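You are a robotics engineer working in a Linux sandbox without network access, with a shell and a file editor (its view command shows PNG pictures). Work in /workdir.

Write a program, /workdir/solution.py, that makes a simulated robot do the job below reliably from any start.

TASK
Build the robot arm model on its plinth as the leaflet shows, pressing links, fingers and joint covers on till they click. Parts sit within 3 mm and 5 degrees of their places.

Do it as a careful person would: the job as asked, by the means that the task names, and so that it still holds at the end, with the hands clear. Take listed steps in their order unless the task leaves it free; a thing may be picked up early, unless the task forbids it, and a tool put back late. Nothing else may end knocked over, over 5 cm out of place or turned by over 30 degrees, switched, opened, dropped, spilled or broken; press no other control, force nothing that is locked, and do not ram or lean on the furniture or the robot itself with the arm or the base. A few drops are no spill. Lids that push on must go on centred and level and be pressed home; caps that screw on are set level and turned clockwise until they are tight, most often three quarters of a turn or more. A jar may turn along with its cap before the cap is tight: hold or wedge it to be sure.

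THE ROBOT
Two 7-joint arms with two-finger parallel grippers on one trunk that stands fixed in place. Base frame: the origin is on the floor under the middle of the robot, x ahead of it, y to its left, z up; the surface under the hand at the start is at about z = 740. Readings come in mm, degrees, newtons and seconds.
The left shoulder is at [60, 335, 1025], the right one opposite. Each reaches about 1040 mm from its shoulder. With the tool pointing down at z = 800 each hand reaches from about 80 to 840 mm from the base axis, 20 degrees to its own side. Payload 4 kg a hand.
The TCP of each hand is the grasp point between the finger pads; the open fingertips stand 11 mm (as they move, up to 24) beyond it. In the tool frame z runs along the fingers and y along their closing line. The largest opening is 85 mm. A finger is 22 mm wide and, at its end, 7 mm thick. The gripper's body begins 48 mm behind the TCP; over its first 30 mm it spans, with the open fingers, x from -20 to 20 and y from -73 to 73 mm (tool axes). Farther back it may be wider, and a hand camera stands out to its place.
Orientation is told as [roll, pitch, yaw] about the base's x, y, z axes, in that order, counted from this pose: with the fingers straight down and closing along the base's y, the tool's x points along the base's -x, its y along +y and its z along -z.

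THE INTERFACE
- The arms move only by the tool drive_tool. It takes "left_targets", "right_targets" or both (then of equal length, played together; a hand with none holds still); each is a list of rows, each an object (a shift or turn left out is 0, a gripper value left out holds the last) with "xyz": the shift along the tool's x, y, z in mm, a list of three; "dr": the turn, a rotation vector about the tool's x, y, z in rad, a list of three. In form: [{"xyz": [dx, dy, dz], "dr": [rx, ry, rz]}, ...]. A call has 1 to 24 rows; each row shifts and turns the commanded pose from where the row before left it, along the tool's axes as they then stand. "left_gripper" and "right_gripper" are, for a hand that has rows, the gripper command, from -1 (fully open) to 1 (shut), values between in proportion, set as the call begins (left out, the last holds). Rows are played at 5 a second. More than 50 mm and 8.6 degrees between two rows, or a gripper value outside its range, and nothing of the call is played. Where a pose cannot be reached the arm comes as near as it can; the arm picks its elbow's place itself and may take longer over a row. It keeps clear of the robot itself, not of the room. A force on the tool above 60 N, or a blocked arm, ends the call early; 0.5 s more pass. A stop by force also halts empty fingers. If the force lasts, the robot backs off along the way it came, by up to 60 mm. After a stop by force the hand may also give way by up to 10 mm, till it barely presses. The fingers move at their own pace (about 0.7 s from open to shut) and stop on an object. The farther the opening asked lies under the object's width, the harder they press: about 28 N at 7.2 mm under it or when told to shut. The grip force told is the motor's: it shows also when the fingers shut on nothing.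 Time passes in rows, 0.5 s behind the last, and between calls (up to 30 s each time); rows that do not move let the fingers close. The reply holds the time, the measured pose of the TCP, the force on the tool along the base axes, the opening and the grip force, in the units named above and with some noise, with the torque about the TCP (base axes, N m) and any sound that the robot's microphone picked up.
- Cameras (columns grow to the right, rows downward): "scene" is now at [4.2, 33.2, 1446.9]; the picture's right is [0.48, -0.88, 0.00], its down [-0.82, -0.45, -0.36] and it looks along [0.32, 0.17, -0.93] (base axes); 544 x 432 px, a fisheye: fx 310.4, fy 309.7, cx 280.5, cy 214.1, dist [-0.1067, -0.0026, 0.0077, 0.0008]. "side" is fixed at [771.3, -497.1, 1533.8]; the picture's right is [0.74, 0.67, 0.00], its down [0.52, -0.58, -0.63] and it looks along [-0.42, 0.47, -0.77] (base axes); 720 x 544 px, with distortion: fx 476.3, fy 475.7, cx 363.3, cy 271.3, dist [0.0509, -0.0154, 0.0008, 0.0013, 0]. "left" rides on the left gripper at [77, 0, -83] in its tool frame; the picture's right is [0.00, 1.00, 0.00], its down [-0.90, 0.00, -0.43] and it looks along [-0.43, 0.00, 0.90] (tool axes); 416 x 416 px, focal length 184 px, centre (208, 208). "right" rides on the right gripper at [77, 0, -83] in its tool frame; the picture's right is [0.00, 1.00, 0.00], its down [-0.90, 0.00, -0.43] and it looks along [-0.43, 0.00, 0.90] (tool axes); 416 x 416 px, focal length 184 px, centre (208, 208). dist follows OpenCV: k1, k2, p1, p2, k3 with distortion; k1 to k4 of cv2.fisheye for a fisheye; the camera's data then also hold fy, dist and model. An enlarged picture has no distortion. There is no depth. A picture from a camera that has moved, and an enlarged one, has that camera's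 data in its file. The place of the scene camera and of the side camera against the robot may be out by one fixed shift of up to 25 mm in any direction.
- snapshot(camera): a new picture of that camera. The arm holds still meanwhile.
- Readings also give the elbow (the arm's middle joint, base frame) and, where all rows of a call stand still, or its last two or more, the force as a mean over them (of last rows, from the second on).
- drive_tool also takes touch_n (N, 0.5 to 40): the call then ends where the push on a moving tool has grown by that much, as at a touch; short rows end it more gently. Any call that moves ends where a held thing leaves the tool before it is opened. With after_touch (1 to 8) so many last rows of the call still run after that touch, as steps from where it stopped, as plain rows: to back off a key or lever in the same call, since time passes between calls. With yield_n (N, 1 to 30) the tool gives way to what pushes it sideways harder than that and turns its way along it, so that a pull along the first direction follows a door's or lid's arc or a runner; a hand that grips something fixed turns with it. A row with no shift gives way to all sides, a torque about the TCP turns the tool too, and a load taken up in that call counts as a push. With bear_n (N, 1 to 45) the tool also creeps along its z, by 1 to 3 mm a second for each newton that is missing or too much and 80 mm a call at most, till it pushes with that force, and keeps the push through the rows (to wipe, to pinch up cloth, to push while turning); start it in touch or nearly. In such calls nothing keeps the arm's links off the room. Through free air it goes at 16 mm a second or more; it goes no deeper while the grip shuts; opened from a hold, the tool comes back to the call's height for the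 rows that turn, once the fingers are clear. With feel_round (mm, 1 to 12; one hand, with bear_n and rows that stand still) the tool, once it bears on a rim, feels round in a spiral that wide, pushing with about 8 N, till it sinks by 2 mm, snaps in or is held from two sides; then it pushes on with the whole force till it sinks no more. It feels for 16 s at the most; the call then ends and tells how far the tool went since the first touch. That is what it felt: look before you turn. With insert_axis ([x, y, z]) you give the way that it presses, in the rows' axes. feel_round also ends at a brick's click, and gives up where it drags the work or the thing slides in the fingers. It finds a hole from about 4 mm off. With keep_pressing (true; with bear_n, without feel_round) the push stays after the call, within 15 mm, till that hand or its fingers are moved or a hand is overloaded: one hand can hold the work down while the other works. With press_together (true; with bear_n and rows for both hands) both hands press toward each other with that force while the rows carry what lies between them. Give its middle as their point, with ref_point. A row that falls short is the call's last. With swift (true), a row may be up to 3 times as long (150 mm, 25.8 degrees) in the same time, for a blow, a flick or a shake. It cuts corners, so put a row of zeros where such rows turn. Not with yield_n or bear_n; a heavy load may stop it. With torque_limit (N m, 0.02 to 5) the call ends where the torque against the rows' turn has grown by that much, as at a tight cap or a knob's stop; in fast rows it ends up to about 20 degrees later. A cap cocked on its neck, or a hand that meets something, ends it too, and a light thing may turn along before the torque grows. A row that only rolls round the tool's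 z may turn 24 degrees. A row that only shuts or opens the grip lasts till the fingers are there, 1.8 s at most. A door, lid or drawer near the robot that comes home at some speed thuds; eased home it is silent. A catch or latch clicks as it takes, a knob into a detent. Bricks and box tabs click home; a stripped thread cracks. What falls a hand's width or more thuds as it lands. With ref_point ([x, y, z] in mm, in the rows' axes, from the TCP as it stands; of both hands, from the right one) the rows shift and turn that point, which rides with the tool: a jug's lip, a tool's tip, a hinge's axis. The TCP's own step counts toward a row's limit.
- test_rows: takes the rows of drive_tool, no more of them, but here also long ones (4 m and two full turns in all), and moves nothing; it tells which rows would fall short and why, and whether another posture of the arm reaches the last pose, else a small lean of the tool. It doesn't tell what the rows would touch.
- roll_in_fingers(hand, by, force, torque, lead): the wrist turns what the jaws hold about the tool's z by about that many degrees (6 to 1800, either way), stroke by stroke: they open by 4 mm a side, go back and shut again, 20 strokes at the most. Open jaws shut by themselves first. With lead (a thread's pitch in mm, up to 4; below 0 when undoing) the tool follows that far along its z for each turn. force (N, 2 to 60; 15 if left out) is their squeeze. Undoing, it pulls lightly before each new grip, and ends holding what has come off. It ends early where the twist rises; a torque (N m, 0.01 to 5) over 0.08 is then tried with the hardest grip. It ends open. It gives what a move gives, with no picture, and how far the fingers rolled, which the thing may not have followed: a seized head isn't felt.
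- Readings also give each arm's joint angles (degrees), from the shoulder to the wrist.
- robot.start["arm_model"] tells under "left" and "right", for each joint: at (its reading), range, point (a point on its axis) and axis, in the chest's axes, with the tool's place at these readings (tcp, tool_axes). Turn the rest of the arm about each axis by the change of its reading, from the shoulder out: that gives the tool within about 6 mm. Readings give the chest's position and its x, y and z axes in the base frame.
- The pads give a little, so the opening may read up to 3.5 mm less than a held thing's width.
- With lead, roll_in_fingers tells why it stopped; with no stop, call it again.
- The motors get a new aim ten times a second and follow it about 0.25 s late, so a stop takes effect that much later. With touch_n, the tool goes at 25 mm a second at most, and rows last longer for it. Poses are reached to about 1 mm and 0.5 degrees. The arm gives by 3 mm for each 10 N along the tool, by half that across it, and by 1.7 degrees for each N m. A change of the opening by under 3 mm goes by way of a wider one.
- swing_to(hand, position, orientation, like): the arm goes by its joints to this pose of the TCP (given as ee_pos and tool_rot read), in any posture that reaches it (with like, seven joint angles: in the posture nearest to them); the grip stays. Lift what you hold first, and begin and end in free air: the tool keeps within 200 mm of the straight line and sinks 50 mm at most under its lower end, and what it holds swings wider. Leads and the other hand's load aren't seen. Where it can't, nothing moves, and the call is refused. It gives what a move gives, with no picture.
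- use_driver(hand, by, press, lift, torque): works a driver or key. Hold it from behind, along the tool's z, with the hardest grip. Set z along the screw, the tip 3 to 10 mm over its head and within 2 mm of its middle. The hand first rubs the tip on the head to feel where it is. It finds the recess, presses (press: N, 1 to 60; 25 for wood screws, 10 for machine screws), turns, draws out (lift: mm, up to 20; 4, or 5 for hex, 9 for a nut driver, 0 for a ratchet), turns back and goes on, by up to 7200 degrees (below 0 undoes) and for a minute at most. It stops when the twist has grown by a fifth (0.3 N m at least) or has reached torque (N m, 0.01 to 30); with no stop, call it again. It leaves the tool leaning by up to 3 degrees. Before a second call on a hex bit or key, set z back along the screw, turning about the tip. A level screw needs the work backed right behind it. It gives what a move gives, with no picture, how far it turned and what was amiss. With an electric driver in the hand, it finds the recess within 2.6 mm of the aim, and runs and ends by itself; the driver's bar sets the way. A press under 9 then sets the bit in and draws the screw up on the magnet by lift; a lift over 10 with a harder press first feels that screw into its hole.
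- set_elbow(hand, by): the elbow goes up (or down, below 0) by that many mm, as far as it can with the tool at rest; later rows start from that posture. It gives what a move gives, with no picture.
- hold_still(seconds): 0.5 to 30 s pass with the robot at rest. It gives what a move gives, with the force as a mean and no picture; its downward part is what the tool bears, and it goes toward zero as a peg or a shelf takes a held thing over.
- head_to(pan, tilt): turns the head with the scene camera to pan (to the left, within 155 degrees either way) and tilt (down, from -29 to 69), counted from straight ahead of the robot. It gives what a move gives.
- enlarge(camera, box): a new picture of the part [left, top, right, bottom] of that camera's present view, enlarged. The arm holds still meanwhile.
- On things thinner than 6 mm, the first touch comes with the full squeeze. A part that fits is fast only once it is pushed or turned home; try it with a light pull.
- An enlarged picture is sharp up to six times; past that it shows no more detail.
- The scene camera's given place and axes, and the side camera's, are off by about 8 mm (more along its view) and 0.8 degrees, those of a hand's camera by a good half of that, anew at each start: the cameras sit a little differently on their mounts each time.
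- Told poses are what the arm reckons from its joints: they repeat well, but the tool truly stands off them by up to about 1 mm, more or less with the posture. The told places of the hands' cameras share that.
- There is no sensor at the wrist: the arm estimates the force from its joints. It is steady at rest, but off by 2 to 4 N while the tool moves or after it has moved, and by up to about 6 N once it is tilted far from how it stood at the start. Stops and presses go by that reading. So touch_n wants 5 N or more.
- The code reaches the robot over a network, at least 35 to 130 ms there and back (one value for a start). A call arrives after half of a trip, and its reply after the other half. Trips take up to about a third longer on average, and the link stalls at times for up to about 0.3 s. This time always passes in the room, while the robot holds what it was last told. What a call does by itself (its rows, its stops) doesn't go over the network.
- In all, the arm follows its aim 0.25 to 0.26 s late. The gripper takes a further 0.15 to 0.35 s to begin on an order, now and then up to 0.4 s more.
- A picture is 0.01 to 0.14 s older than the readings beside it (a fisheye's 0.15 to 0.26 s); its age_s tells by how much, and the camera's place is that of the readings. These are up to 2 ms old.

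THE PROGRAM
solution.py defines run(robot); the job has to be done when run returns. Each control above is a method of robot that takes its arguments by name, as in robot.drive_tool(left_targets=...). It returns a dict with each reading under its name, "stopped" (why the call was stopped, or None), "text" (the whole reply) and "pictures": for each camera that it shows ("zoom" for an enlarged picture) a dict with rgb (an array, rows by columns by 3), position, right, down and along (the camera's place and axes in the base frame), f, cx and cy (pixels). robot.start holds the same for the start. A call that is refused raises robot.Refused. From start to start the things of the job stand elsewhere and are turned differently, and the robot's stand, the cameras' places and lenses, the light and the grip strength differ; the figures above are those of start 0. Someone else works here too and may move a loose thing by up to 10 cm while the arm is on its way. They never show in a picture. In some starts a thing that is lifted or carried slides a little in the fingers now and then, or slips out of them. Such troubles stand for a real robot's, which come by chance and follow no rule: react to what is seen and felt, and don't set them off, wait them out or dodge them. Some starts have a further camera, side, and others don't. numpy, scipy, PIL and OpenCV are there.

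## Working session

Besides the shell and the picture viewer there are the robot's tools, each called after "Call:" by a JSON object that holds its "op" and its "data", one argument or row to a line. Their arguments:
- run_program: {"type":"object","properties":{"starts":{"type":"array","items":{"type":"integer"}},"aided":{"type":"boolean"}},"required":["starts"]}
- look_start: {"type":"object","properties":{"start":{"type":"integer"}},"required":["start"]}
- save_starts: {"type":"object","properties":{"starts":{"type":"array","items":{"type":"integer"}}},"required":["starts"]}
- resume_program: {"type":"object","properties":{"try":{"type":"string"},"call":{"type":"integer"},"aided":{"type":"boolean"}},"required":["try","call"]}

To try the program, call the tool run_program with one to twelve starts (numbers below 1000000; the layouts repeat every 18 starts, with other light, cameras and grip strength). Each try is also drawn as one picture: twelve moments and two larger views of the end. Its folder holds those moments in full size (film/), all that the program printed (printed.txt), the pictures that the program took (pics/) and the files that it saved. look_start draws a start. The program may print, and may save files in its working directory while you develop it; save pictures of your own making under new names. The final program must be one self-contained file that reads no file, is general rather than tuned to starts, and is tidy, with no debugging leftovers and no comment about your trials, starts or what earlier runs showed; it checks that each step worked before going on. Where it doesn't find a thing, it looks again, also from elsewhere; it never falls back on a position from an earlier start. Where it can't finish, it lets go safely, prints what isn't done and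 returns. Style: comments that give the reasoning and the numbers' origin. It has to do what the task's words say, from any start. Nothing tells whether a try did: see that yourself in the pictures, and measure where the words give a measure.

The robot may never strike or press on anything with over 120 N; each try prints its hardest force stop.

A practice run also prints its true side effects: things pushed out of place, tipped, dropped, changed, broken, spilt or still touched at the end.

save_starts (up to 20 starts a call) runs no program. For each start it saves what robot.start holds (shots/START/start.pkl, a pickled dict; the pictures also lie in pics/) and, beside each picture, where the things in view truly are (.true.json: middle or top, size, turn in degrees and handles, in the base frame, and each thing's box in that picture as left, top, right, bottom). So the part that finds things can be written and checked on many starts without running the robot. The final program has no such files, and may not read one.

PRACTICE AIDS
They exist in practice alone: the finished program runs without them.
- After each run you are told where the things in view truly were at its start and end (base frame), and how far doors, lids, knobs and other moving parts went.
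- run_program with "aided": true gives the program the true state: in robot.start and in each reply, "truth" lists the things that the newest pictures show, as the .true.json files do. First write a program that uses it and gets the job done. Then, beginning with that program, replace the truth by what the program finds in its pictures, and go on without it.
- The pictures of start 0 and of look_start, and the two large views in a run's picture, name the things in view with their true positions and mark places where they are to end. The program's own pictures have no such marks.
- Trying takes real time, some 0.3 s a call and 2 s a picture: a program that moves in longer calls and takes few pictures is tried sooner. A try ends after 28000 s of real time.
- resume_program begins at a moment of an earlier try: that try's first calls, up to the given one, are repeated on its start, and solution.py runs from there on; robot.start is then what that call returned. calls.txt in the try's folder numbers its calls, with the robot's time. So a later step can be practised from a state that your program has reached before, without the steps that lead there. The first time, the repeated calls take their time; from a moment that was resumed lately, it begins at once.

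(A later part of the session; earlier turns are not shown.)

```bash
cd /workdir && cat src/g_find.py src/h_look.py
```

```text
# --------------------------------------------------------------------------------------
# Finding things in pictures
# --------------------------------------------------------------------------------------

def top_view(tiles, offset):
    """Joins pictures from one place into one that looks straight down, a pixel to about a mm."""
    eye = np.array(tiles[0]["position"])
    top = View({"rgb": np.zeros((950, 1250, 3)), "position": eye, "right": -Y, "down": -X,
                "along": -Z, "f": 720.0, "cx": 550.0, "cy": 1050.0})
    far = eye + 500 * top.rays(np.stack(np.meshgrid(*map(np.arange, top.size)), -1))
    best = np.zeros(top.rgb.shape[:2])
    for tile in map(View, tiles):
        pixels = tile.project(far)
        depth = np.minimum(pixels, tile.size - 1 - pixels).min(-1)      # from the tile's border
        top.rgb[depth > best] = tile.sample(pixels)[depth > best]
        best = np.maximum(best, depth)
    top.T = shift(offset) @ top.told
    return top


def blobs(mask, least):
    """The connected patches of a mask with at least so many pixels, as (column, row) lists."""
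    n, labels, stats, _ = cv2.connectedComponentsWithStats(mask.astype(np.uint8))
    for k in np.flatnonzero(stats[1:, cv2.CC_STAT_AREA] >= least) + 1:
        x, y, w, h = stats[k, :4]
        yield np.argwhere(labels[y:y + h, x:x + w] == k)[:, ::-1] + (x, y)


def disc(size):
    return cv2.getStructuringElement(cv2.MORPH_ELLIPSE, (int(size) | 1,) * 2)


def colour_mask(view, colour, scale):
    """The pixels of that colour; scale is pixels to a mm. Grey is what is darker than its surround."""
    rgb = cv2.GaussianBlur(view.rgb, (0, 0), max(0.6, 0.4 * scale))
    if colour == "grey":
        value = rgb.max(-1) + 5
        surround = cv2.morphologyEx(value, cv2.MORPH_CLOSE, np.ones((int(50 * scale) | 1,) * 2))
        darkest = cv2.erode(value, np.ones((int(5 * scale) | 1,) * 2))
        brightest = cv2.dilate(value, np.ones((int(5 * scale) | 1,) * 2))
        mask = (value < 0.62 * surround) & (np.ptp(rgb, axis=2) < 0.3 * value + 3)
        # A sharp step from dark to lighter parts a cover from a soft shadow next to it.
        mask &= (brightest < 1.3 * darkest) | (value < (darkest + brightest) / 2)
    else:
        mask = likeness(rgb, colour) > 0.5
        if colour == "yellow":      # closes the lettering
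            mask = cv2.morphologyEx(mask.astype(np.uint8), cv2.MORPH_CLOSE, disc(5 * scale))
    return cv2.morphologyEx(mask.astype(np.uint8), cv2.MORPH_OPEN, disc(max(3, 2.5 * scale)))


def overlap(view, blob, T, kind, visible):
    """Moves the pose level till the part's silhouette is centred on the blob; and how alike they are."""
    reach = int(2.5 * kind.radius * view.scale(apply(T, kind.middle)))
    (left, top), (right, bottom) = np.maximum(blob.min(0) - reach, 0), blob.max(0) + reach
    visible, height = visible[top:bottom, left:right], apply(T, kind.middle)[2]
    for _ in range(3):
        drawn = np.zeros_like(visible)
        for piece in kind.pieces:
            outline = np.round(view.project(apply(T, piece)) - (left, top)).astype(np.int32)
            cv2.fillConvexPoly(drawn, cv2.convexHull(outline), 1)
        moments = cv2.moments(drawn & visible)
        if not moments["m00"]:
            return T, 0.0
        centre = np.array([moments["m10"], moments["m01"]]) / moments["m00"] + (left, top)
        T = shift(view.on_level(blob.mean(0), height) - view.on_level(centre, height)) @ T
    common = drawn[blob[:, 1] - top, blob[:, 0] - left].sum()
    return T, common / (len(blob) + moments["m00"] - common)


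def sightings(view, kinds, level, around=()):
    """The parts of these kinds that lie at that level in the view, as (score, Thing), best first."""
    scale = view.f / abs(view.T[2, 3] - level)
    visible = 1 - view.mask([*view.hidden, *around], 1)
    found = []
    for colour in {kind.colour for kind in kinds}:
        for blob in blobs(colour_mask(view, colour, scale) & visible, 100 * scale ** 2):
            if view.rays(blob.mean(0))[2] > -0.3:       # too near the horizon to be on the table
                continue
            rated = []
            for kind in (kind for kind in kinds if kind.colour == colour):
                spot = shift(view.on_level(blob.mean(0), level + kind.middle[2]))
                poses = [spot @ turn(Z, yaw) @ shift(-kind.middle)
                         for yaw in ([0] if kind in COVERS else range(0, 360, 10))]
                if not 0.55 < len(blob) / (view.mask(Thing(kind, poses[0]).pieces()).sum() + 1) < 1.7:
                    continue
                tried = sorted((overlap(view, blob, T, kind, visible) for T in poses), key=lambda t: -t[1])
                end_for_end = [t for t in tried if apart(t[0], tried[0][0])[1] > 50]
                for T, alike in tried[:1] + end_for_end[:1]:
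                    if alike > 0.6:
                        T, score = fit([Thing(kind)], T, [view], spread_of((5, 5, 0.5), (0.2, 0.2, 8)), 4.0, around)
                        rated.append((score + overlap(view, blob, T, kind, visible)[1] - 1, Thing(kind, T)))
            found += sorted(rated, key=lambda pair: -pair[0])[:1]
    return sorted((pair for pair in found if pair[0] > 0.3), key=lambda pair: -pair[0])


def plinth_sightings(view, level, around=(), like=None):
    """The poses of the plinth that go with the labels in the view.

    A label looks the same end for end. It is taken as turned like the given pose, or else so
    that the plinth's dark top lies behind it.
    """
    for _, label in sightings(view, [LABEL], level, around):
        both = [label.T, label.T @ shift(LABEL.middle) @ turn(Z, 180) @ shift(-LABEL.middle)]
        top = box((-65, -45, 45, 65), (-15, 10, 40), (PLINTH.thick,))
        values = [view.sample(view.project(apply(T, top))[None]).max(-1).mean() for T in both]
        if like is not None:
            yield min(both, key=lambda T: apart(T, like)[1])
        elif min(values) < 0.8 * max(values):
            yield both[np.argmin(values)]


def table_outline(view, level):
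    """The hull of the big bright patch, which is the table."""
    value = cv2.GaussianBlur(view.rgb, (0, 0), 2).min(-1).astype(np.uint8)
    limit = cv2.threshold(value[value > 0], 0, 255, cv2.THRESH_OTSU)[0]
    bright = cv2.morphologyEx((value > limit).astype(np.uint8), cv2.MORPH_OPEN, disc(21))
    patch = hull(max(blobs(bright, 1), key=len))
    return hull(view.on_level(patch, level)[:, :2]).astype(np.float32)


def stereo_points(views):
    """Points in space, from corners that are followed through views a few cm apart."""
    greys = [view.rgb.mean(-1).astype(np.uint8) for view in views]
    pixels = [cv2.goodFeaturesToTrack(greys[0], 900, 0.01, 3, mask=1 - views[0].mask(views[0].hidden, 6))]
    for a, b in zip(greys, greys[1:]):
        pixels.append(cv2.calcOpticalFlowPyrLK(a, b, pixels[-1], None, winSize=(11, 11), maxLevel=3)[0])
    pixels = [p[:, 0] for p in pixels]
    rays = [unit(view.rays(p)) for view, p in zip(views, pixels)]
    across = [np.eye(3) - r[:, :, None] * r[:, None] for r in rays]
    eyes = sum(A @ view.T[:3, 3] for A, view in zip(across, views))
    points = np.linalg.solve(sum(across) + 1e-9 * np.eye(3), eyes[..., None])[..., 0]
    miss = np.max([np.linalg.norm(view.project(points) - p, axis=1) for view, p in zip(views, pixels)], 0)
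    return points[miss < 0.6]


def tall_things(points, level):
    """The corners of a leaning box, filled down to the table, round each tall cluster of points."""
    points = points[(points[:, 2] > level + 50) & (np.linalg.norm(points[:, :2], axis=1) < 1250)]
    if len(points) < 20:
        return []
    points = points[cKDTree(points).query(points, 4)[0][:, 3] < 35]      # stray matches stand alone
    groups = fcluster(linkage(points), 70, "distance") if len(points) > 1 else np.zeros(len(points))
    found = []
    for cluster in (points[groups == k] for k in np.unique(groups)):
        if len(cluster) < 20 or np.percentile(cluster[:, 2], 90) < level + 100:
            continue
        normal = np.linalg.svd(cluster - cluster.mean(0), full_matrices=False)[2][2]
        along = unit(np.cross(Z, normal))
        up = np.cross(normal, along)
        axes = np.array([along, up * np.sign(up[2]), normal])
        local = cluster @ axes.T
        blank = 14          # the margin of a sheet shows no corners
        corners = box(np.percentile(local[:, 0], (1, 99)) + (-blank, blank),
                      [np.percentile(local[:, 1], 99.5) + 2 * blank],
                      np.percentile(local[:, 2], (15, 85))) @ axes
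        foot = corners - np.outer(corners[:, 2] - level, axes[1] / max(axes[1, 2], 0.7))
        found.append(np.vstack([corners, foot, corners * (1, 1, 0) + level * Z]))
    return found


def low_things(view, level, around):
    """The corners of a prism round each coloured patch that is too big for a part, such as cloth."""
    rgb = cv2.GaussianBlur(view.rgb, (0, 0), 2)
    coloured = (np.ptp(rgb, axis=2) > 0.35 * rgb.max(-1) + 10) & (view.mask(around, 10) == 0)
    found = []
    for blob in blobs(cv2.morphologyEx(coloured.astype(np.uint8), cv2.MORPH_OPEN, disc(7)), 9000):
        rim = view.on_level(hull(blob), level + 15)[:, :2]
        middle = rim.mean(0)
        # Heaped cloth: thin at its rim, and up to 6 cm high farther in.
        found.append(np.vstack([np.c_[middle + (rim - middle) * size, np.full(len(rim), level + height)]
                                for size, height in ((1, 0), (1, 25), (0.75, 60))]))
    return found


# --------------------------------------------------------------------------------------
# Looking round
# --------------------------------------------------------------------------------------

class Surveyor:
    """Keeps the room's description true to what the cameras show."""

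    def __init__(self, robot):
        self.rig, self.room = Rig(robot), Room()
        self.arms = (self.rig.left, self.rig.right)
        self.head_offset = np.zeros(3)      # from the head camera's told place to its real one

    def travel(self, arm, goal, q=None):
        Space(self.room, arm).travel(goal, q)

    def park(self, *arms):
        """High and to the side: out of the other arm's way and out of the head camera's view."""
        for arm in arms:
            goal = tool_pose((410, 465 * arm.chain.side, self.room.level + 320), (0, 0, 90 * arm.chain.side))
            if apart(arm.now(), goal)[0] > 10:
                self.travel(arm, goal)

    def overview(self):
        """The table from above, joined from six enlargements that overlap."""
        self.park(*self.arms)
        if np.abs(np.subtract(self.rig.reading["head pan, tilt"], (0, 60))).max() > 1:
            self.rig.call("head_to", pan=0, tilt=60)
            self.rig.call("hold_still", seconds=0.5)        # its pictures are up to 0.26 s old
        tiles = [self.rig.call("enlarge", camera="scene", box=[u, v, u + 160, v + 160])["pictures"]["zoom"]
                 for v in (60, 195) for u in (60, 192, 324)]
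        return top_view(tiles, self.head_offset)

    def map_tall_things(self):
        """Each hand looks ahead from where nothing can stand, from four places 3 cm apart."""
        points = []
        for arm in self.arms:
            side = arm.chain.side
            first = tool_pose((400, 130 * side, self.room.level + 310), (0, 50, 180))
            self.travel(arm, first)
            views = []
            for outward, up in ((0, 0), (30, 0), (60, 10), (60, 45)):
                arm.go(shift(0, outward * side, up) @ first, rest=2)
                views.append(arm.view())
            points.append(stereo_points(views))
            self.park(arm)
        self.room.tall = tall_things(np.vstack(points), self.room.level)

    def find_plinth(self, top):
        room = self.room
        T = next(plinth_sightings(top, room.level, room.tall), None)
        if T is None:
            raise Trouble("the plinth is not to be seen")
        room.plinth = Thing(PLINTH, T)

    def survey(self):
        """Finds the plinth, and the parts that are not built in yet, from above."""
        room, top = self.room, self.overview()
        room.outline = table_outline(top, room.level)
        try:
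            self.find_plinth(top)
        except Trouble:
            if not room.built:      # the model may hide its own label; it is then looked for by hand
                raise
        wanted = [step.kind for step in STEPS if step not in room.built]
        around = room.tall + [piece for thing in room.model() for piece in thing.pieces()]
        room.loose = []
        for _, thing in sightings(top, KINDS, room.level, around):
            if thing.kind in wanted and room.inside(thing.middle()) > 0:
                wanted.remove(thing.kind)
                room.loose.append(thing)
        room.low = low_things(top, room.level, room.tall + room.pieces())
        log('SURVEY', [(t.kind.name, *t.middle()[:2].round().tolist()) for t in room.loose], 'MISSING', [k.name for k in wanted], len(room.tall), len(room.low))  #DEV
        return top

    def camera_pose(self, arm, target, distance, yaw, lean, aside=(0, 0, 0)):
        """The tool's pose for looking at the target; a lean of 25 degrees has the tool upright."""
        camera = (shift(target) @ turn(Z, yaw) @ turn(Y, -lean) @ pose(np.array([Y, X, -Z]).T)
                  @ shift(0, 0, -distance) @ shift(aside))
        return camera @ inv(arm.camera())

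    def calibration_poses(self, arm, target):
        """Long shifts without a turn show how the camera is turned; turns show where it sits."""
        space = Space(self.room, arm)

        def reached(yaw, lean, asides=((0, 0, 0),)):
            poses = [self.camera_pose(arm, target, 230, yaw, lean, aside) for aside in asides]
            return [(T, q) for T in poses if (q := space.reach(T, 85, 35)) is not None]

        yaws = range(0, 360, 30)
        cross = ((0, 0, 20), (-130, 30, 0), (0, 170, -100), (130, 30, 0))
        chosen = max((reached(yaw, 25, cross) for yaw in yaws), key=len)
        turned = [pair for lean in (25, -8, 52) for yaw in yaws for pair in reached(yaw, lean)]
        if len(chosen) < 3 or len(turned) < 4:
            raise Trouble(f"the {arm.name} camera cannot look at the plinth")
        for _ in range(4):
            unlike = [min(apart(T, other)[1] + 150 * np.linalg.norm(T[:3, 2] - other[:3, 2])
                          for other, _ in chosen) for T, _ in turned]
            chosen.append(turned.pop(int(np.argmax(unlike))))
        return chosen[:-4] + sorted(chosen[-4:], key=lambda pair: abs(pair[1][6] - chosen[0][1][6]))

    def calibrate(self, arm):
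        """Finds how the hand's camera really sits: the plinth's label has to come out at the same
        place from all sides. Returns the plinth's pose, which gives the table's height."""
        room, label, found = self.room, Thing(LABEL, self.room.plinth.T), []
        for T, q in self.calibration_poses(arm, label.middle()):
            self.travel(arm, T, q)
            arm.go(arm.aim, rest=1)
            if not found:           # the head camera's word is good to some 4 cm only
                view = arm.view(label.corners(), 90)
                label.T = next(plinth_sightings(view, room.level, room.tall, label.T), label.T)
            view = arm.view(label.corners(), 20)
            T, score = fit([Thing(LABEL)], label.T, [view], spread_of(8, (1, 1, 2)), 14.0)
            if score > 0.6:
                found.append((view, *match(view, T, LABEL, 0.5)[:3]))
        if len(found) < 6:
            raise Trouble("the plinth's label is not where it was")
        prior = levelled(label.T, room.level)

        def misses(d):
            T, error, *arm_errors = map(from_six, d.reshape(-1, 6))
            return np.concatenate([
                np.sum((view.project(apply(prior @ T, points), view.told @ error @ own) - edges) * normals, 1)
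                for own, (view, points, normals, edges) in zip(arm_errors, found)])

        # The plinth lies level; the mount is off by about 5 mm and 0.5 degrees, the arm by under 1 mm.
        spread = np.r_[spread_of(20, (0.02, 0.02, 5)), spread_of(6, 0.6), np.tile(spread_of(0.4, 0.07), len(found))]
        d = np.zeros(len(spread))
        for cut in (200, 50, 12, 4):
            d = solve_robustly(misses, d, spread, cut)
        log('CAL', arm.name, len(found), d[6:9], np.degrees(d[9:12]), 'level', round(room.level + d[2], 2), 'miss', np.percentile(np.abs(misses(d)), (50, 90)), 'own', np.abs(d / spread)[12:].reshape(-1, 6).max(0), check(self, Thing(PLINTH, prior @ from_six(d[:6]))), round(heading(prior @ from_six(d[:6])), 1))  #DEV
        if np.percentile(np.abs(misses(d)), 90) > 3 or np.abs(d / spread).max() > 6:
            raise Trouble("the views of the plinth's label disagree")
        arm.mount_error = from_six(d[6:12])
        self.park(arm)
        return prior @ from_six(d[:6])

    def get_bearings(self):
        room, top = self.room, self.survey()
        T = self.calibrate(self.rig.right)
        room.plinth.T = levelled(T, room.level)
        T = self.calibrate(self.rig.left)
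        room.level = T[2, 3]
        top = self.overview()
        self.find_plinth(top)
        seen, score = fit([Thing(LABEL)], room.plinth.T, [top], spread_of((5, 5, 30), (0.2, 0.2, 3)), 3.0)
        offset = self.head_offset + apply(T, LABEL.middle) - apply(seen, LABEL.middle)
        if score < 0.6 or np.linalg.norm(offset) > 70:
            raise Trouble("the cameras disagree about the plinth")
        self.head_offset = offset
        self.survey()
        log('BEARINGS', offset, room.level)  #DEV

    def look_at(self, arm, thing):
        """Sets a lying part's pose from the hand's camera; returns how far it was from the old one."""
        room, old = self.room, thing.T
        around = room.tall + [piece for other in room.model() if other is not thing for piece in other.pieces()]
        for margin in (22, 130):        # it may have been moved by up to 10 cm
            view = arm.view(thing.corners(), margin)
            if thing is room.plinth:
                poses = list(plinth_sightings(view, room.level, room.tall, old))
            else:
                kinds = [kind for kind in KINDS if kind.colour == thing.kind.colour]
                twins = [other.middle() for other in room.loose if other.kind is thing.kind and other is not thing]
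                poses = [seen.T for _, seen in sightings(view, kinds, room.level, around)
                         if seen.kind is thing.kind
                         and all(np.linalg.norm(seen.middle() - twin) > 15 for twin in twins)]
            if poses:
                thing.T = levelled(poses[0], room.level)
                if thing.kind in COVERS:
                    thing.T[:3, :3] = old[:3, :3]
                moved = np.linalg.norm(thing.corners() - apply(old, thing.kind.corners), axis=1).max()
                log('LOOK', thing.kind.name, margin, thing.middle(), round(heading(thing.T), 1), 'moved', round(moved, 1), check(self, thing))  #DEV
                return moved
        raise Trouble(f"the {thing.kind.name} is not where it was")

    def model_view(self, arm, points=None):
        """A picture of the model, or of these points of it; a held part hides some of it."""
        if points is None:
            things = self.room.model()
            points = np.vstack([thing.corners() for thing in things[1:] or [Thing(LABEL, things[0].T)]])
        view = arm.view(points, 12)
        if arm.load:
            view.hidden += [apply(arm.now(), piece) for piece in arm.load.pieces()]
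        return view

    def find_model(self, views, reach):
        """Sets the model's pose from the edges of its coloured parts, or of the label before any.

        The post stands loose in its hole and leans by some 2 degrees under the parts' weight. The
        plinth's frame is taken to lean with it, so that the seats keep their places in that frame.
        """
        room, foot = self.room, shift(*HOLE, PLINTH.thick - 10)
        parts = [Thing(step.kind, inv(foot) @ step.seat) for step in room.built if step.kind not in COVERS]
        around = [piece for thing in room.loose + room.model() for piece in thing.pieces()
                  if thing in room.loose or thing.kind in COVERS]
        if parts:
            around.append(apply(room.plinth.T @ STEPS[0].seat, TENON))
        spread = spread_of((6, 6, 2), (1.5, 0.6, 2) if parts else (0.15, 0.15, 2))
        parts = parts or [Thing(LABEL, inv(foot))]
        T, score = fit(parts, room.plinth.T @ foot, views, spread, reach, around,
                       levelled(room.plinth.T @ foot, room.level + foot[2, 3]))
        log('MODEL', len(views), round(score, 2), (T @ inv(foot))[:3, 3], np.degrees(rotvec(inv(levelled(T, 0)) @ T))[:2], round(heading(T), 2), check(self, Thing(parts[-1].kind if room.built else PLINTH, T @ parts[-1].T)))  #DEV
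        show('model', views, [Thing(p.kind, T @ p.T) for p in parts], around)  #DEV
        if score < 0.45:
            raise Trouble("the model is not where it was")
        room.plinth.T = T @ inv(foot)

    def find_load(self, arm):
        """Sets the held part's pose in the tool. It may slide and spin between the pads, no more."""
        load, tool = arm.load, arm.now()
        view = arm.view(apply(tool, load.corners()), 10)
        around = [piece for thing in self.room.things() for piece in thing.pieces()
                  if thing.kind.colour == load.kind.colour]
        T, score = fit([load], tool, [view], spread_of((2, 1, 2), (0.3, 2, 0.7)), 5.0, around)
        log('LOAD', load.kind.name, round(score, 2), (d := to_six(inv(tool) @ T))[:3], np.degrees(d[3:]), check(self, Thing(load.kind, T @ load.T)))  #DEV
        show('load', [view], [Thing(load.kind, T @ load.T)], around)  #DEV
        if score > 0.5:
            load.T = inv(tool) @ T @ load.T
        return score > 0.5
```

```bash
cd /workdir && cat src/i_move.py src/j_build.py
```

```text
# --------------------------------------------------------------------------------------
# Picking parts up and moving them about the table
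# --------------------------------------------------------------------------------------

HOVER = 70.0        # mm over a grip: the camera's axis crosses the tool's 78 mm beyond the TCP
EMPTY = 5.0         # the thinnest grip is 11 mm, and the pads give 3.5 mm
LIFT = 45.0         # clears the highest lying part, the post with its 31 mm


class Handler(Surveyor):
    def other(self, arm):
        return self.rig.left if arm is self.rig.right else self.rig.right

    def grip_posture(self, space, T, hold, least):
        """The joint angles for coming down on a part at T with that gap to all else, or None."""
        grip = T @ hold.G
        q = space.reach(grip, hold.opening, least, at_table=True)
        above = None if q is None else space.chain.refine(shift(0, 0, HOVER) @ grip, q)
        if above is not None and space.chain.within(above, 0.7) and space.gap(above, hold.opening) >= least:
            return q
        return None

    def can_grip(self, *arguments):
        return self.grip_posture(*arguments) is not None

    def come_near(self, arm, goal, away):
        """Goes to a pose that is shifted away from the goal, in the posture that leads to it."""
        start, q = shift(away) @ goal, arm.chain.solve(goal)
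        self.travel(arm, start, None if q is None else arm.chain.refine(start, q))

    def take(self, arm, thing, hold, lift=LIFT):
        """Looks at a part from close by and picks it up. False if it lay elsewhere: plan anew."""
        room = self.room
        self.park(self.other(arm))
        self.come_near(arm, thing.T @ hold.G, HOVER * Z)
        arm.go(arm.aim, opening=hold.opening)
        if self.look_at(arm, thing) > 14:
            return False
        grip, space = thing.T @ hold.G, Space(room, arm, but=[thing])
        if space.reach(grip, hold.opening, 2, at_table=True) is None:
            return False
        arm.settle(shift(0, 0, thing.kind.thick + 4) @ grip, within=0.6)
        stop = arm.move(grip, touch_n=9, rest=1)
        if stop and arm.now()[2, 3] > grip[2, 3] + 1.5:
            raise Trouble(f"the fingers met something on the way down to the {thing.kind.name}")
        arm.grip(0)
        if arm.opening() < EMPTY:
            raise Trouble(f"the fingers missed the {thing.kind.name}")
        arm.load = Thing(thing.kind, inv(arm.now()) @ thing.T)
        arm.load.T[1, 3] = inv(hold.G)[1, 3]        # the jaws centre it
        arm.hold = hold
        if thing is room.plinth:
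            room.plinth = None
        else:
            room.loose.remove(thing)
        arm.go(shift(0, 0, lift) @ arm.aim, step=15)
        self.check_load(arm)
        return True

    def check_load(self, arm):
        if arm.opening() < EMPTY:
            name, arm.load = arm.load.kind.name, None
            raise Trouble(f"the {name} slipped out of the fingers")

    def put(self, arm, T):
        """Lays the held part down at T."""
        grip = T @ inv(arm.load.T)
        self.come_near(arm, grip, LIFT * Z)
        self.check_load(arm)
        arm.go(shift(0, 0, 12) @ grip, step=15)
        return self.set_down(arm, grip)

    def set_down(self, arm, grip):
        room, kind = self.room, arm.load.kind
        arm.move(grip, touch_n=9, rest=1)
        self.check_load(arm)
        thing = Thing(kind, levelled(arm.now() @ arm.load.T, room.level))
        arm.grip(arm.hold.opening)
        arm.load = None
        if kind is PLINTH:
            room.plinth = thing
        else:
            room.loose.append(thing)
        arm.go(shift(0, 0, HOVER) @ arm.aim, step=20)
        self.look_at(arm, thing)
        return thing

    def plan_carry(self, thing, places):
        """An arm, a hold and a place: as early a place as can be, with the wrist turning little."""
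        spaces = [Space(self.room, arm, but=[thing], alone=True) for arm in self.arms]
        for least in (10, 3):
            for _, holds in itertools.groupby(carrying_holds(thing.kind), lambda hold: abs(hold.lean)):
                picks = [(space, hold, q) for hold in holds for space in spaces
                         if (q := self.grip_posture(space, thing.T, hold, least)) is not None]
                for T in itertools.islice(places(thing), 300) if picks else ():
                    ways = [(np.abs(q - end).max() + 100 * hold.rank, space.arm, hold) for space, hold, q in picks
                            if (end := self.grip_posture(space, T, hold, 8)) is not None]
                    if ways:
                        return *min(ways, key=lambda way: way[0])[1:], T
        raise Trouble(f"no hand can move the {thing.kind.name} to a good place")

    def carry(self, thing, places):
        """Moves a part to one of places(thing)."""
        for _ in range(4):
            arm, hold, T = self.plan_carry(thing, places)
            log('CARRY', thing.kind.name, arm.name, hold.side, hold.lean, thing.middle(), '->', apply(T, thing.kind.middle), round(heading(inv(thing.T) @ T)))  #DEV
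            if self.take(arm, thing, hold):
                return self.put(arm, T)
        raise Trouble(f"the {thing.kind.name} does not stay where it was seen")

    def free_places(self, thing, keep_off=()):
        """Poses for the part, pegs up, with room all round: the near and the roomy ones first."""
        room, kind = self.room, thing.kind
        taken = cKDTree(np.vstack([room.points(but=[thing]), *(other.points() for other in keep_off)])[:, :2])
        spots = box(range(270, 720, 25), range(-300, 400, 25), (room.level,))
        edge = np.array([room.inside(spot) for spot in spots]) - kind.radius
        rim, found = hull(kind.points[:, :2]), []
        rim = np.vstack([np.linspace(a, b, 1 + int(np.linalg.norm(b - a) / 8))
                         for a, b in zip(rim, np.roll(rim, -1, 0))] + [kind.middle[:2]])
        for yaw in [0] if kind in COVERS else range(-135, 181, 45):
            T = turn(Z, heading(thing.T) + yaw) @ shift(-kind.middle * (1, 1, 0))
            gap = np.minimum(edge, taken.query(spots[:, None, :2] + rim @ T[:2, :2].T + T[:2, 3])[0].min(1))
            cost = np.linalg.norm(spots - thing.middle(), axis=1) - 5 * np.minimum(gap, 50) + abs(yaw) / 2
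            found += [(c, shift(spot) @ T) for c, spot in zip(cost[gap > 18], spots[gap > 18])]
        return [T for _, T in sorted(found, key=lambda pair: pair[0])]


# --------------------------------------------------------------------------------------
# Building
#
# The pegs stand level and the plinth is light: a push on a peg would tip it over. So the model
# is set sideways to the robot, the left hand presses each part on, and the right hand backs the
# joint from behind with its shut fingers.
# --------------------------------------------------------------------------------------

def brace_pose(step):
    """The helper's pose in the plinth's frame: pointing 20 degrees down, which keeps its wrist
    high, with the upper edge of the fingertips on the joint's axis."""
    back = step.backing.seat
    x, y, _ = apply(inv(back), step.seat[:3, 3])
    return back @ shift(x, y, 0) @ turn(Z, 90) @ turn(Y, -20) @ shift(-11, 0, -tip_length(0))


def look_poses(step):
    """The presser's two poses (plinth's frame) from which the held part does not hide its seat."""
    if step.host is None:       # the label shows only from well back
        away, aside = 30 * Z - 160 * Y, 85 * X
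    else:
        away = (12 * Z if step.hold.lean else 0) - (55 if step.kind is LARGE else 42) * Y
        aside = (40 + 0.65 * step.hold.width) * (X if abs(np.sin(np.radians(step.hold.side))) > 0.7 else Z)
    return [shift(away + side * aside) @ step.seat @ step.hold.G for side in (1, -1)]


def swept_gap(way, points):
    """The least level distance from the points to the plinth at any of these poses."""
    outside = np.abs([apply(inv(T), points)[:, :2] for T in way]) - (75, 56)
    return np.linalg.norm(np.maximum(outside, 0), axis=2).min(initial=np.inf)


class Builder(Handler):
    def __init__(self, robot):
        super().__init__(robot)
        self.presser, self.helper = self.arms
        self.site, self.oriented = None, False

    def whole_model(self, T):
        return [Thing(PLINTH, T), *(Thing(step.kind, T @ step.seat) for step in STEPS)]

    def workable(self, T):
        """Whether both arms reach all their poses, clear of all else, with the plinth at T."""
        room = self.room
        spaces = [Space(room, arm, but=room.things(), alone=True) for arm in self.arms]
        for step in STEPS:
            seated = T @ step.seat @ step.hold.G
            q = spaces[0].reach(seated, step.hold.width, 12)
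            if q is None:
                return False
            for look in look_poses(step):
                k = self.presser.chain.refine(T @ look, q)
                if k is None or not self.presser.chain.within(k, 0.4) or spaces[0].gap(k, step.hold.width) < 12:
                    return False
            if step.backing and spaces[1].reach(T @ brace_pose(step), 0, 12) is None:
                return False
        return True

    def way_to(self, T):
        """The plinth's poses from where it stands to T, at most 12 mm and 6 degrees apart."""
        start = levelled(self.room.plinth.T, self.room.level)
        move, yaw = T[:3, 3] - start[:3, 3], heading(inv(start) @ T)
        n = int(max(np.linalg.norm(move) / 12, abs(yaw) / 6)) + 1
        return [shift(move * k / n) @ start @ turn(Z, yaw * k / n) for k in range(n + 1)]

    def in_the_way(self, way):
        """The loose parts within 15 mm of the plinth's way."""
        return [thing for thing in self.room.loose if swept_gap(way, thing.points()[::4]) < 15]

    def choose_site(self):
        """A pose for the plinth with its label to the left hand, about midway between the arms."""
        room, sites = self.room, []
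        fixed = room.points(but=room.things())
        fixed = fixed[fixed[:, 2] < room.level + 50]
        least = min(15, swept_gap([room.plinth.T], fixed) - 2)
        for x, y, yaw in itertools.product(range(440, 660, 20), range(-150, 200, 20), (180, 172, 188)):
            T = shift(x, y, room.level) @ turn(Z, yaw)
            way = self.way_to(T)
            on_table = min(map(room.inside, apply(T, box((-75, 75), (-56, 56), (0,))))) > 30
            if on_table and swept_gap(way, fixed) > least:
                sites.append((np.hypot(x - 510, 0.6 * (y + 10)) + 4 * abs(yaw - 180) + 50 * len(self.in_the_way(way)), T))
        for _, T in sorted(sites, key=lambda site: site[0]):
            if self.workable(T):
                return T
        raise Trouble("there is no room to build the model")

    def handy_places(self, thing):
        """Poses in which the presser could pick the part up even beside the finished model."""
        step = next(step for step in STEPS if step.kind is thing.kind)
        model = self.whole_model(self.site)
        space = Space(self.room, self.presser, but=[thing], more=model, alone=True)
        swept = [Thing(PLINTH, T) for T in self.way_to(self.site)[::2]]
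        for T in self.free_places(thing, model + swept):
            if any(self.can_grip(space, spun, step.hold, 16) for spun in self.spins(thing.kind, T)):
                yield T

    @staticmethod
    def spins(kind, T):
        """A round cover may be taken as turned any way."""
        if kind not in COVERS:
            return [T]
        return [shift(T[:3, 3]) @ turn(Z, yaw) for yaw in (0, 30, -30, 60, -60, 90, -90, 120, -120, 150, -150, 180)]

    def slide_plinth(self, way):
        """Takes the plinth as far along the way as one grip allows. It is heavy for a grip at its
        edge, so it is kept 3 mm over the table."""
        room, options = self.room, []
        for hold, arm in itertools.product(carrying_holds(PLINTH), self.arms):
            space = Space(room, arm, but=[room.plinth], alone=True)
            q, reached = self.grip_posture(space, way[0], hold, 8), 0
            while q is not None and reached < len(way):
                q = arm.chain.refine(way[reached] @ hold.G, q)
                if q is None or not arm.chain.within(q, 0.9) or space.gap(q, hold.opening) < 8:
                    break
                reached += 1
            options.append((reached, arm, hold))
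        reached, arm, hold = max(options, key=lambda option: option[0])
        log('SLIDE', arm.name, hold.side, hold.lean, reached, len(way))  #DEV
        if reached < 2:
            raise Trouble("no hand can move the plinth")
        if self.take(arm, room.plinth, hold, lift=3):
            grips = [T @ inv(arm.load.T) for T in way[1:reached]]
            arm.go(*(shift(0, 0, 3) @ grip for grip in grips))
            self.set_down(arm, grips[-1])

    def set_up_plinth(self):
        room = self.room
        self.site = self.choose_site() if self.site is None else self.site
        log('SITE', self.site[:3, 3], heading(self.site))  #DEV
        for _ in range(14):
            distance, angle = apart(room.plinth.T, self.site)
            if distance < 8 and angle < 3:
                return
            way = self.way_to(self.site)
            if blocking := self.in_the_way(way):
                self.carry(blocking[0], self.handy_places)
            else:
                self.slide_plinth(way)
        raise Trouble("the plinth does not get to where it can be worked on")

    def pick_up(self, step):
        """Takes the step's part with the presser; first has it laid handier if that is needed."""
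        room = self.room
        for _ in range(6):
            things = [thing for thing in room.loose if thing.kind is step.kind]
            if not things:
                raise Trouble(f"the {step.name} is not to be seen")
            for thing in things:
                space = Space(room, self.presser, but=[thing], alone=True)
                T = next((T for T in self.spins(thing.kind, thing.T) if self.can_grip(space, T, step.hold, 7)), None)
                if T is not None:
                    thing.T = T
                    if self.take(self.presser, thing, step.hold):
                        return
                    break
            else:
                self.carry(max(things, key=lambda thing: thing.T[1, 3]), self.handy_places)
        raise Trouble(f"the {step.name} cannot be picked up")

    def brace(self, step):
        """Sets the helper's shut fingertips 1 mm behind the joint; the post rocks that far."""
        arm, goal = self.helper, self.room.plinth.T @ brace_pose(step)
        back = self.room.plinth.T[:3, 1]
        if arm.opening() > 3:
            arm.grip(0)
        if apart(arm.now(), goal)[0] > 40:
            self.come_near(arm, goal, 30 * back)
        arm.settle(shift(5 * back) @ goal, within=0.7, step=10)
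        arm.go(shift(-4 * back) @ arm.aim, rest=1, step=2)

    def unbrace(self, step):
        if step.backing:
            self.helper.go(shift(25 * self.room.plinth.T[:3, 1]) @ self.helper.aim, step=10)

    def measure(self, step, order):
        """Looks at the seat from both sides, and at the held part."""
        room, arm, views, seen = self.room, self.presser, [], False
        for look in look_poses(step)[::order]:
            arm.go(room.plinth.T @ look, rest=1, step=25)
            self.check_load(arm)
            seen = self.find_load(arm) or seen
            views.append(self.model_view(arm))
            if len(room.built) > 1:
                views.append(self.model_view(arm, apply(room.plinth.T @ step.seat, box((-28, 28), (-28, 28), (0,)))))
        if not seen:
            raise Trouble(f"the {step.name} cannot be made out in the fingers")
        self.find_model(views, 6.0)

    def press(self, step):
        """Pushes the held part home, in short steps, till it clicks. Tells whether it did."""
        room, arm = self.room, self.presser
        seated = room.plinth.T @ step.seat @ inv(arm.load.T)
        way = room.plinth.T[:3, :3] @ step.way
        before = shift(-way * (step.depth + 3)) @ seated
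        arm.go(shift(-way * 15) @ before, step=25)
        arm.settle(before, step=8)
        self.check_load(arm)
        start, idle = arm.aim, arm.force()
        self.rig.heard = ""
        for depth in [step.depth / 2 + 3, *np.arange(step.depth + 2, step.depth + 16, 1.5)]:
            stop = arm.move(shift(way * depth) @ start, step=2, rest=2)
            push, short = (idle - arm.force()) @ way, (seated[:3, 3] - arm.now()[:3, 3]) @ way
            log('PRESS', round(depth - step.depth - 3, 1), 'short', round(short, 1), 'push', round(push, 1), self.rig.heard.split(), 'side', apply(inv(room.plinth.T @ step.seat), apply(arm.now(), arm.load.T[:3, 3])))  #DEV
            if "snap" in self.rig.heard or (step.host is None and short < 3 and push > 7):
                arm.move(shift(way * min(depth, step.depth + 3)) @ start, step=2)
                return True
            if stop or push > (14 if short < 2 else 8):
                break
        arm.go(start, step=3)
        return False

    def let_go(self, step):
        arm = self.presser
        arm.grip(step.hold.width + 9)
        arm.load = None
        arm.go(arm.aim @ shift(0, 0, -20), step=8)
        self.unbrace(step)
        arm.go(arm.aim @ shift(0, 0, -50), step=20, rest=1)

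    def build(self, step):
        room, arm = self.room, self.presser
        self.pick_up(step)
        seated = room.plinth.T @ step.seat @ step.hold.G
        self.come_near(arm, seated, (room.plinth.T @ look_poses(step)[0] - seated)[:3, 3])
        self.check_load(arm)
        for order in (1, -1, 1):
            self.measure(step, order)
            if step.backing:
                self.brace(step)
            if self.press(step):
                break
            self.unbrace(step)
        else:
            raise Trouble(f"the {step.name} does not go home")
        self.let_go(step)
        room.built.append(step)
        self.find_model([self.model_view(arm)], 6.0)

    def work(self):
        room = self.room
        if self.oriented:
            self.survey()
        else:
            self.park(*self.arms)
            self.map_tall_things()
            self.get_bearings()
            self.oriented = True
        if not room.built:
            self.set_up_plinth()
        for step in STEPS[len(room.built):]:
            log('STEP', step.name)  #DEV
            self.build(step)
        self.park(*self.arms)

    def recover(self):
        """After trouble: draws the hands back, and lays down what they still hold."""
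        for arm in self.arms:
            arm.aim = arm.now()
            if arm.load and (arm.load.kind is PLINTH or arm.opening() < EMPTY):
                arm.grip(arm.hold.opening)
                arm.load = None
            if arm.now()[2, 3] < self.room.level + 230:
                arm.move(arm.aim @ shift(0, 0, -50), step=10)
        for arm in self.arms:
            if arm.load:
                thing = Thing(arm.load.kind, levelled(arm.now(), self.room.level))
                space = Space(self.room, arm, alone=True)
                T = next(T for T in self.handy_places(thing) if self.can_grip(space, T, arm.hold, 8))
                self.put(arm, T)
```

```bash
cd /workdir && cat src/dbg.py replay.py lib.py mont.py; cat tmp/t.py; cat tmp/y.py; ls runs | tail -20; ls start0/pics
```

```text
# ---- dev only
import pickle as _pk, time as _tm
np.set_printoptions(precision=2,suppress=True,linewidth=170)
def log(*a):
    with open('log.txt','a') as f: print(*a,file=f)
def _rec(control,a,r):
    if isinstance(r,dict): r=dict(r,pictures={k:dict(p,rgb=cv2.imencode('.png',np.ascontiguousarray(p['rgb']))[1]) for k,p in (r.get('pictures') or {}).items()})
    with open('rec.pkl','ab') as f: _pk.dump((control,a,r),f)
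_init=Rig.__init__
def _init2(self,robot):
    _rec('start',{},robot.start); _init(self,robot)
Rig.__init__=_init2
_call=Rig.call
_n=[0]
def _logged(self,control,**a):
    try: r=_call(self,control,**a)
    except self.robot.Refused as e:
        log('   REFUSED',control,e); _rec(control,a,str(e)); raise
    _n[0]+=1; _rec(control,a,r)
    self.truth=r.get('truth',getattr(self,'truth',None))
    if control in('enlarge','snapshot'): return r
    h=a.get('hand') or ('left' if 'left_targets' in a else 'right')
    ex=[l[:170] for l in r['text'].split('\n') if not l.startswith(('left_','right_','chest','head','time','left joints','right joints','stopped','stops so','hardest','tru'))]
    o={k:v for k,v in a.items() if 'targets' not in k and k not in('position','orientation','like','hand','insert_axis')}
    log('   #%d %.1f %s %s'%(_n[0],r['time'],control[:5],h[0]),len(a.get(h+'_targets',[])),{k:round(v,2) for k,v in o.items()} or '',r[h+'_ee_pos'],r[h+'_tool_rot'],'F',r[h+'_force'],'w',r[h+'_grip_width'],r[h+'_gripper_force'],'q',[round(x) for x in r[h+'_joint angles']],(r['stopped'] or '')[:110],ex or '')
    return r
Rig.call=_logged
def dump(name,o): _pk.dump(o,open(name+'.pkl','wb'))
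def vd(v): return dict(rgb=v.rgb.astype(np.uint8),right=v.told[:3,0],down=v.told[:3,1],along=v.told[:3,2],position=v.told[:3,3],f=v.f,cx=v.centre[0]+.5,cy=v.centre[1]+.5,hidden=v.hidden,err=inv(v.told)@v.T)
_NAMES={"model plinth":PLINTH,"shoulder post":POST,"upper arm link":UPPER,"forearm link":FORE,"gripper body":BODY,"gripper finger":FINGER,"large joint cover":LARGE,"medium joint cover":MEDIUM,"small joint cover":SMALL}
def check(b,thing):
    tr=[t for t in getattr(b.rig,'truth',None) or [] if _NAMES.get(t['name']) is thing.kind]
    if not tr: return ''
    c=apply(thing.T,(thing.kind.corners.min(0)+thing.kind.corners.max(0))/2)
    t=min(tr,key=lambda t:np.linalg.norm(c-t['centre']))
    return 'TRUTH d %s yaw %s tilt %s'%((c-t['centre']).round(1),t.get('yaw'),t.get('tilt'))
_shown=[0]
def show(name,views,things,around=()):
    ims=[]
    for v in views:
        im=(255*(np.clip(v.rgb[...,::-1],0,255)/255)**.7).astype(np.uint8).copy()
        for t in things:
            ar=[*around,*(p for o in things if o is not t for p in o.pieces())]
            pts,_=rim_points(v,t.T,t.kind,ar)
            for u in v.project(apply(t.T,pts)): cv2.circle(im,tuple(np.round(u*16).astype(int).tolist()),14,(0,0,255),-1,cv2.LINE_AA,4)
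            p,n,e,_=match(v,t.T,t.kind,0.5,ar)
            if len(p):
                for u,x in zip(e,np.sum((v.project(apply(t.T,p))-e)*n,1)):
                    if abs(x)<1: cv2.circle(im,tuple(np.round(u*16).astype(int).tolist()),14,(0,255,255),-1,cv2.LINE_AA,4)
        ims.append(im)
    _shown[0]+=1
    n='v%03d_%s_%d'%(_shown[0],name,_n[0])
    cv2.imwrite(n+'.jpg',np.hstack(ims)); dump(n,dict(views=[vd(v) for v in views],things=[(t.kind.name,t.T) for t in things],around=list(around)))
"""replay.py RUN [main.py]: runs src offline on a run's recorded replies, till the calls differ."""
import sys,pickle,os,cv2,numpy as np,glob
class End(BaseException): pass
class Replay:
    class Refused(Exception): pass
    def __init__(s,run,stop=None):
        s.recs=[]; s.stop=stop
        with open(run+'/rec.pkl','rb') as f:
            while True:
                try: s.recs.append(pickle.load(f))
                except EOFError: break
        s.start=s.dec(s.recs[0][2]); s.k=0
    def dec(s,r): return dict(r,pictures={k:dict(p,rgb=cv2.imdecode(p['rgb'],1)) for k,p in r['pictures'].items()})
    def __getattr__(s,name):
        def f(**a):
            s.k+=1
            if s.k>=len(s.recs) or s.recs[s.k][0]!=name or s.k==s.stop: raise End('call %d: %s vs %s'%(s.k,name,s.recs[s.k][0] if s.k<len(s.recs) else 'end'))
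            r=s.recs[s.k][2]
            if isinstance(r,str): raise s.Refused(r)
            return s.dec(r)
        return f
def replay(run,main=None,stop=None):
    R=Replay(os.path.abspath(run),stop)
    src=''.join(open(f).read() for f in sorted(glob.glob('/workdir/src/[a-y]_*.py')))+open('/workdir/src/dbg.py').read()+open(main or '/workdir/tmp/x.py').read()
    os.system('rm -rf /tmp/rp; mkdir -p /tmp/rp'); os.chdir('/tmp/rp'); open('s.py','w').write(src)
    g={'__name__':'s'}; exec(compile(src,'/tmp/rp/s.py','exec'),g); g['_rec']=lambda *a:None
    fr={}
    try: g['run'](R)
    except End as e:
        print('END',e); tb=e.__traceback__
        while tb: fr[tb.tb_frame.f_code.co_name]=dict(tb.tb_frame.f_locals); tb=tb.tb_next
    os.chdir('/workdir'); return g,fr
if __name__=='__main__': replay(*sys.argv[1:])
import glob
exec(''.join(open(f).read() for f in sorted(glob.glob('/workdir/src/[a-y]_*.py'))))
import pickle,time
from mont import mont
np.set_printoptions(precision=2,suppress=True,linewidth=170)
def mkview(d,err=None): return View(d,d['err'] if err is None else err,d['hidden'])
def overlay(v,T,k,around=(),reach=0.6):
    im=(255*(v.rgb[...,::-1]/255)**.7).astype(np.uint8).copy(); S=2
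    im=cv2.resize(im,None,fx=S,fy=S,interpolation=cv2.INTER_CUBIC)
    pts,_=rim_points(v,T,k,around)
    for u in v.project(apply(T,pts)): cv2.circle(im,tuple(np.round((u*S+.5)*16).astype(int).tolist()),24,(0,0,255),-1,cv2.LINE_AA,4)
    p,n,e,_=match(v,T,k,reach,around)
    if len(p):
      r=np.sum((v.project(apply(T,p))-e)*n,1)
      for u,x in zip(e,r): cv2.circle(im,tuple(np.round((u*S+.5)*16).astype(int).tolist()),20,(0,255,255) if abs(x)<1 else (255,0,255),-1,cv2.LINE_AA,4)
    return im
NAMES={"model plinth":PLINTH,"shoulder post":POST,"upper arm link":UPPER,"forearm link":FORE,"gripper body":BODY,"gripper finger":FINGER,"large joint cover":LARGE,"medium joint cover":MEDIUM,"small joint cover":SMALL}
def truth_things(truth):
    return [Thing(NAMES[t['name']],shift(t['centre'][0],t['centre'][1],740)@turn(Z,t['yaw'])@shift(-NAMES[t['name']].middle*(1,1,0))) for t in truth if t['name'] in NAMES]
def draw(v,things,im=None,col=(0,0,255)):
    im=v.rgb[...,::-1].astype(np.uint8).copy() if im is None else im
    for t in things:
        for p in t.pieces(): cv2.polylines(im,[cv2.convexHull(np.round(v.project(p)).astype(np.int32))],True,col,1)
    return im
import json
def loadpic(f):
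    f=f[:-4] if f.endswith('.png') else f
    d=json.load(open(f+'.json')); d['rgb']=cv2.imread(f+'.png')[...,::-1].copy(); return d
def log(*a): print(*a)
def check(*a): return ''
def show(*a): pass
import sys,pickle,cv2,numpy as np
def load(f):
    if f.endswith('.pkl'): return pickle.load(open(f,'rb'))['rgb'][...,::-1].copy()
    return cv2.imread(f)
def mont(fs,out,cols=3,size=416,gamma=1.0,flip=False):
    ims=[]
    for f in fs:
        im=load(f) if isinstance(f,str) else f
        if flip: im=im[::-1,::-1]
        s=size/max(im.shape[:2]); im=cv2.resize(im,None,fx=s,fy=s,interpolation=cv2.INTER_CUBIC if s>1 else cv2.INTER_AREA)
        im=(255*(im/255.)**gamma).astype(np.uint8)
        c=np.zeros((size,size,3),np.uint8); c[:im.shape[0],:im.shape[1]]=im[:size,:size]
        if isinstance(f,str): cv2.putText(c,f.split('/')[-1].split('.')[0],(3,14),0,0.5,(255,0,255),1)
        ims.append(c)
    while len(ims)%cols: ims.append(np.zeros_like(ims[0]))
    cv2.imwrite(out,np.vstack([np.hstack(ims[i:i+cols]) for i in range(0,len(ims),cols)]))
if __name__=='__main__':
    mont(sys.argv[5:],sys.argv[1],int(sys.argv[2]),int(sys.argv[3]),float(sys.argv[4]))
from replay import *
import sys,time
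s=open('/workdir/tmp/x.py').read().replace("b=Builder(robot);","global B; B=b=Builder(robot);")
open('/workdir/tmp/y.py','w').write(s)
g,fr=replay('runs/016_start3','/workdir/tmp/y.py'); globals().update({k:v for k,v in g.items() if k[0]!='_'})
th=[t for t in B.room.loose if t.kind is UPPER][0]
print(B.site[:3,3],len(list(itertools.islice(B.handy_places(th),50))), swept_gap([B.room.plinth.T],th.points()))
for arm in B.arms:
    S=Space(B.room,arm,but=[th],alone=True)
    for h in carrying_holds(th.kind):
        q=arm.chain.solve(th.T@h.G); print(arm.name,round(h.side),h.lean,None if q is None else (q.round(),round(S.gap(q,h.opening,at_table=True),1)))
def run(robot):
    import traceback
    global B; B=b=Builder(robot); last=None
    _build=b.build
    def build(step):
        _build(step)
        if step is STEPS[0] and PUSH:
            b.park(b.presser); a=b.helper; a.grip(0)
            top=apply(b.room.plinth.T@step.seat,(0,25.9,10)); G=tool_pose(top+24*Z,(0,0,180))
            b.come_near(a,G,40*Z); a.go(shift(0,0,4)@G,step=10,rest=2); f0=a.force(); b.rig.heard=''
            for d in (-8,-14,-20,-26):
                a.move(shift(0,0,d)@G,step=2,rest=2); log('POSTPUSH',a.now()[2,3]-G[2,3],a.force()-f0,b.rig.heard.split())
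            a.go(shift(0,0,60)@G,step=10); b.park(a)
    b.build=build
    try:
        for _ in range(8):
            try:
                b.work(); print('done'); return
            except Trouble as t:
                print(len(b.room.built),str(t)[:70]); log('TROUBLE',t)
                if str(t)==last and 'left the tool' not in last: return
                last=str(t); b.recover()
    except Exception:
        print(traceback.format_exc()[-400:])
PUSH=True
008_start0
009_start0
009_start11
009_start14
009_start4
009_start9
010_start0
011_start0
012_start0
012_start1
013_start0
013_start1
014_start1
014_start2
015_start1
015_start2
015_start3
016_start2
016_start3
016_start5
000_left.json
000_left.png
000_right.json
000_right.png
000_scene.json
000_scene.png
000_side.json
000_side.png
```

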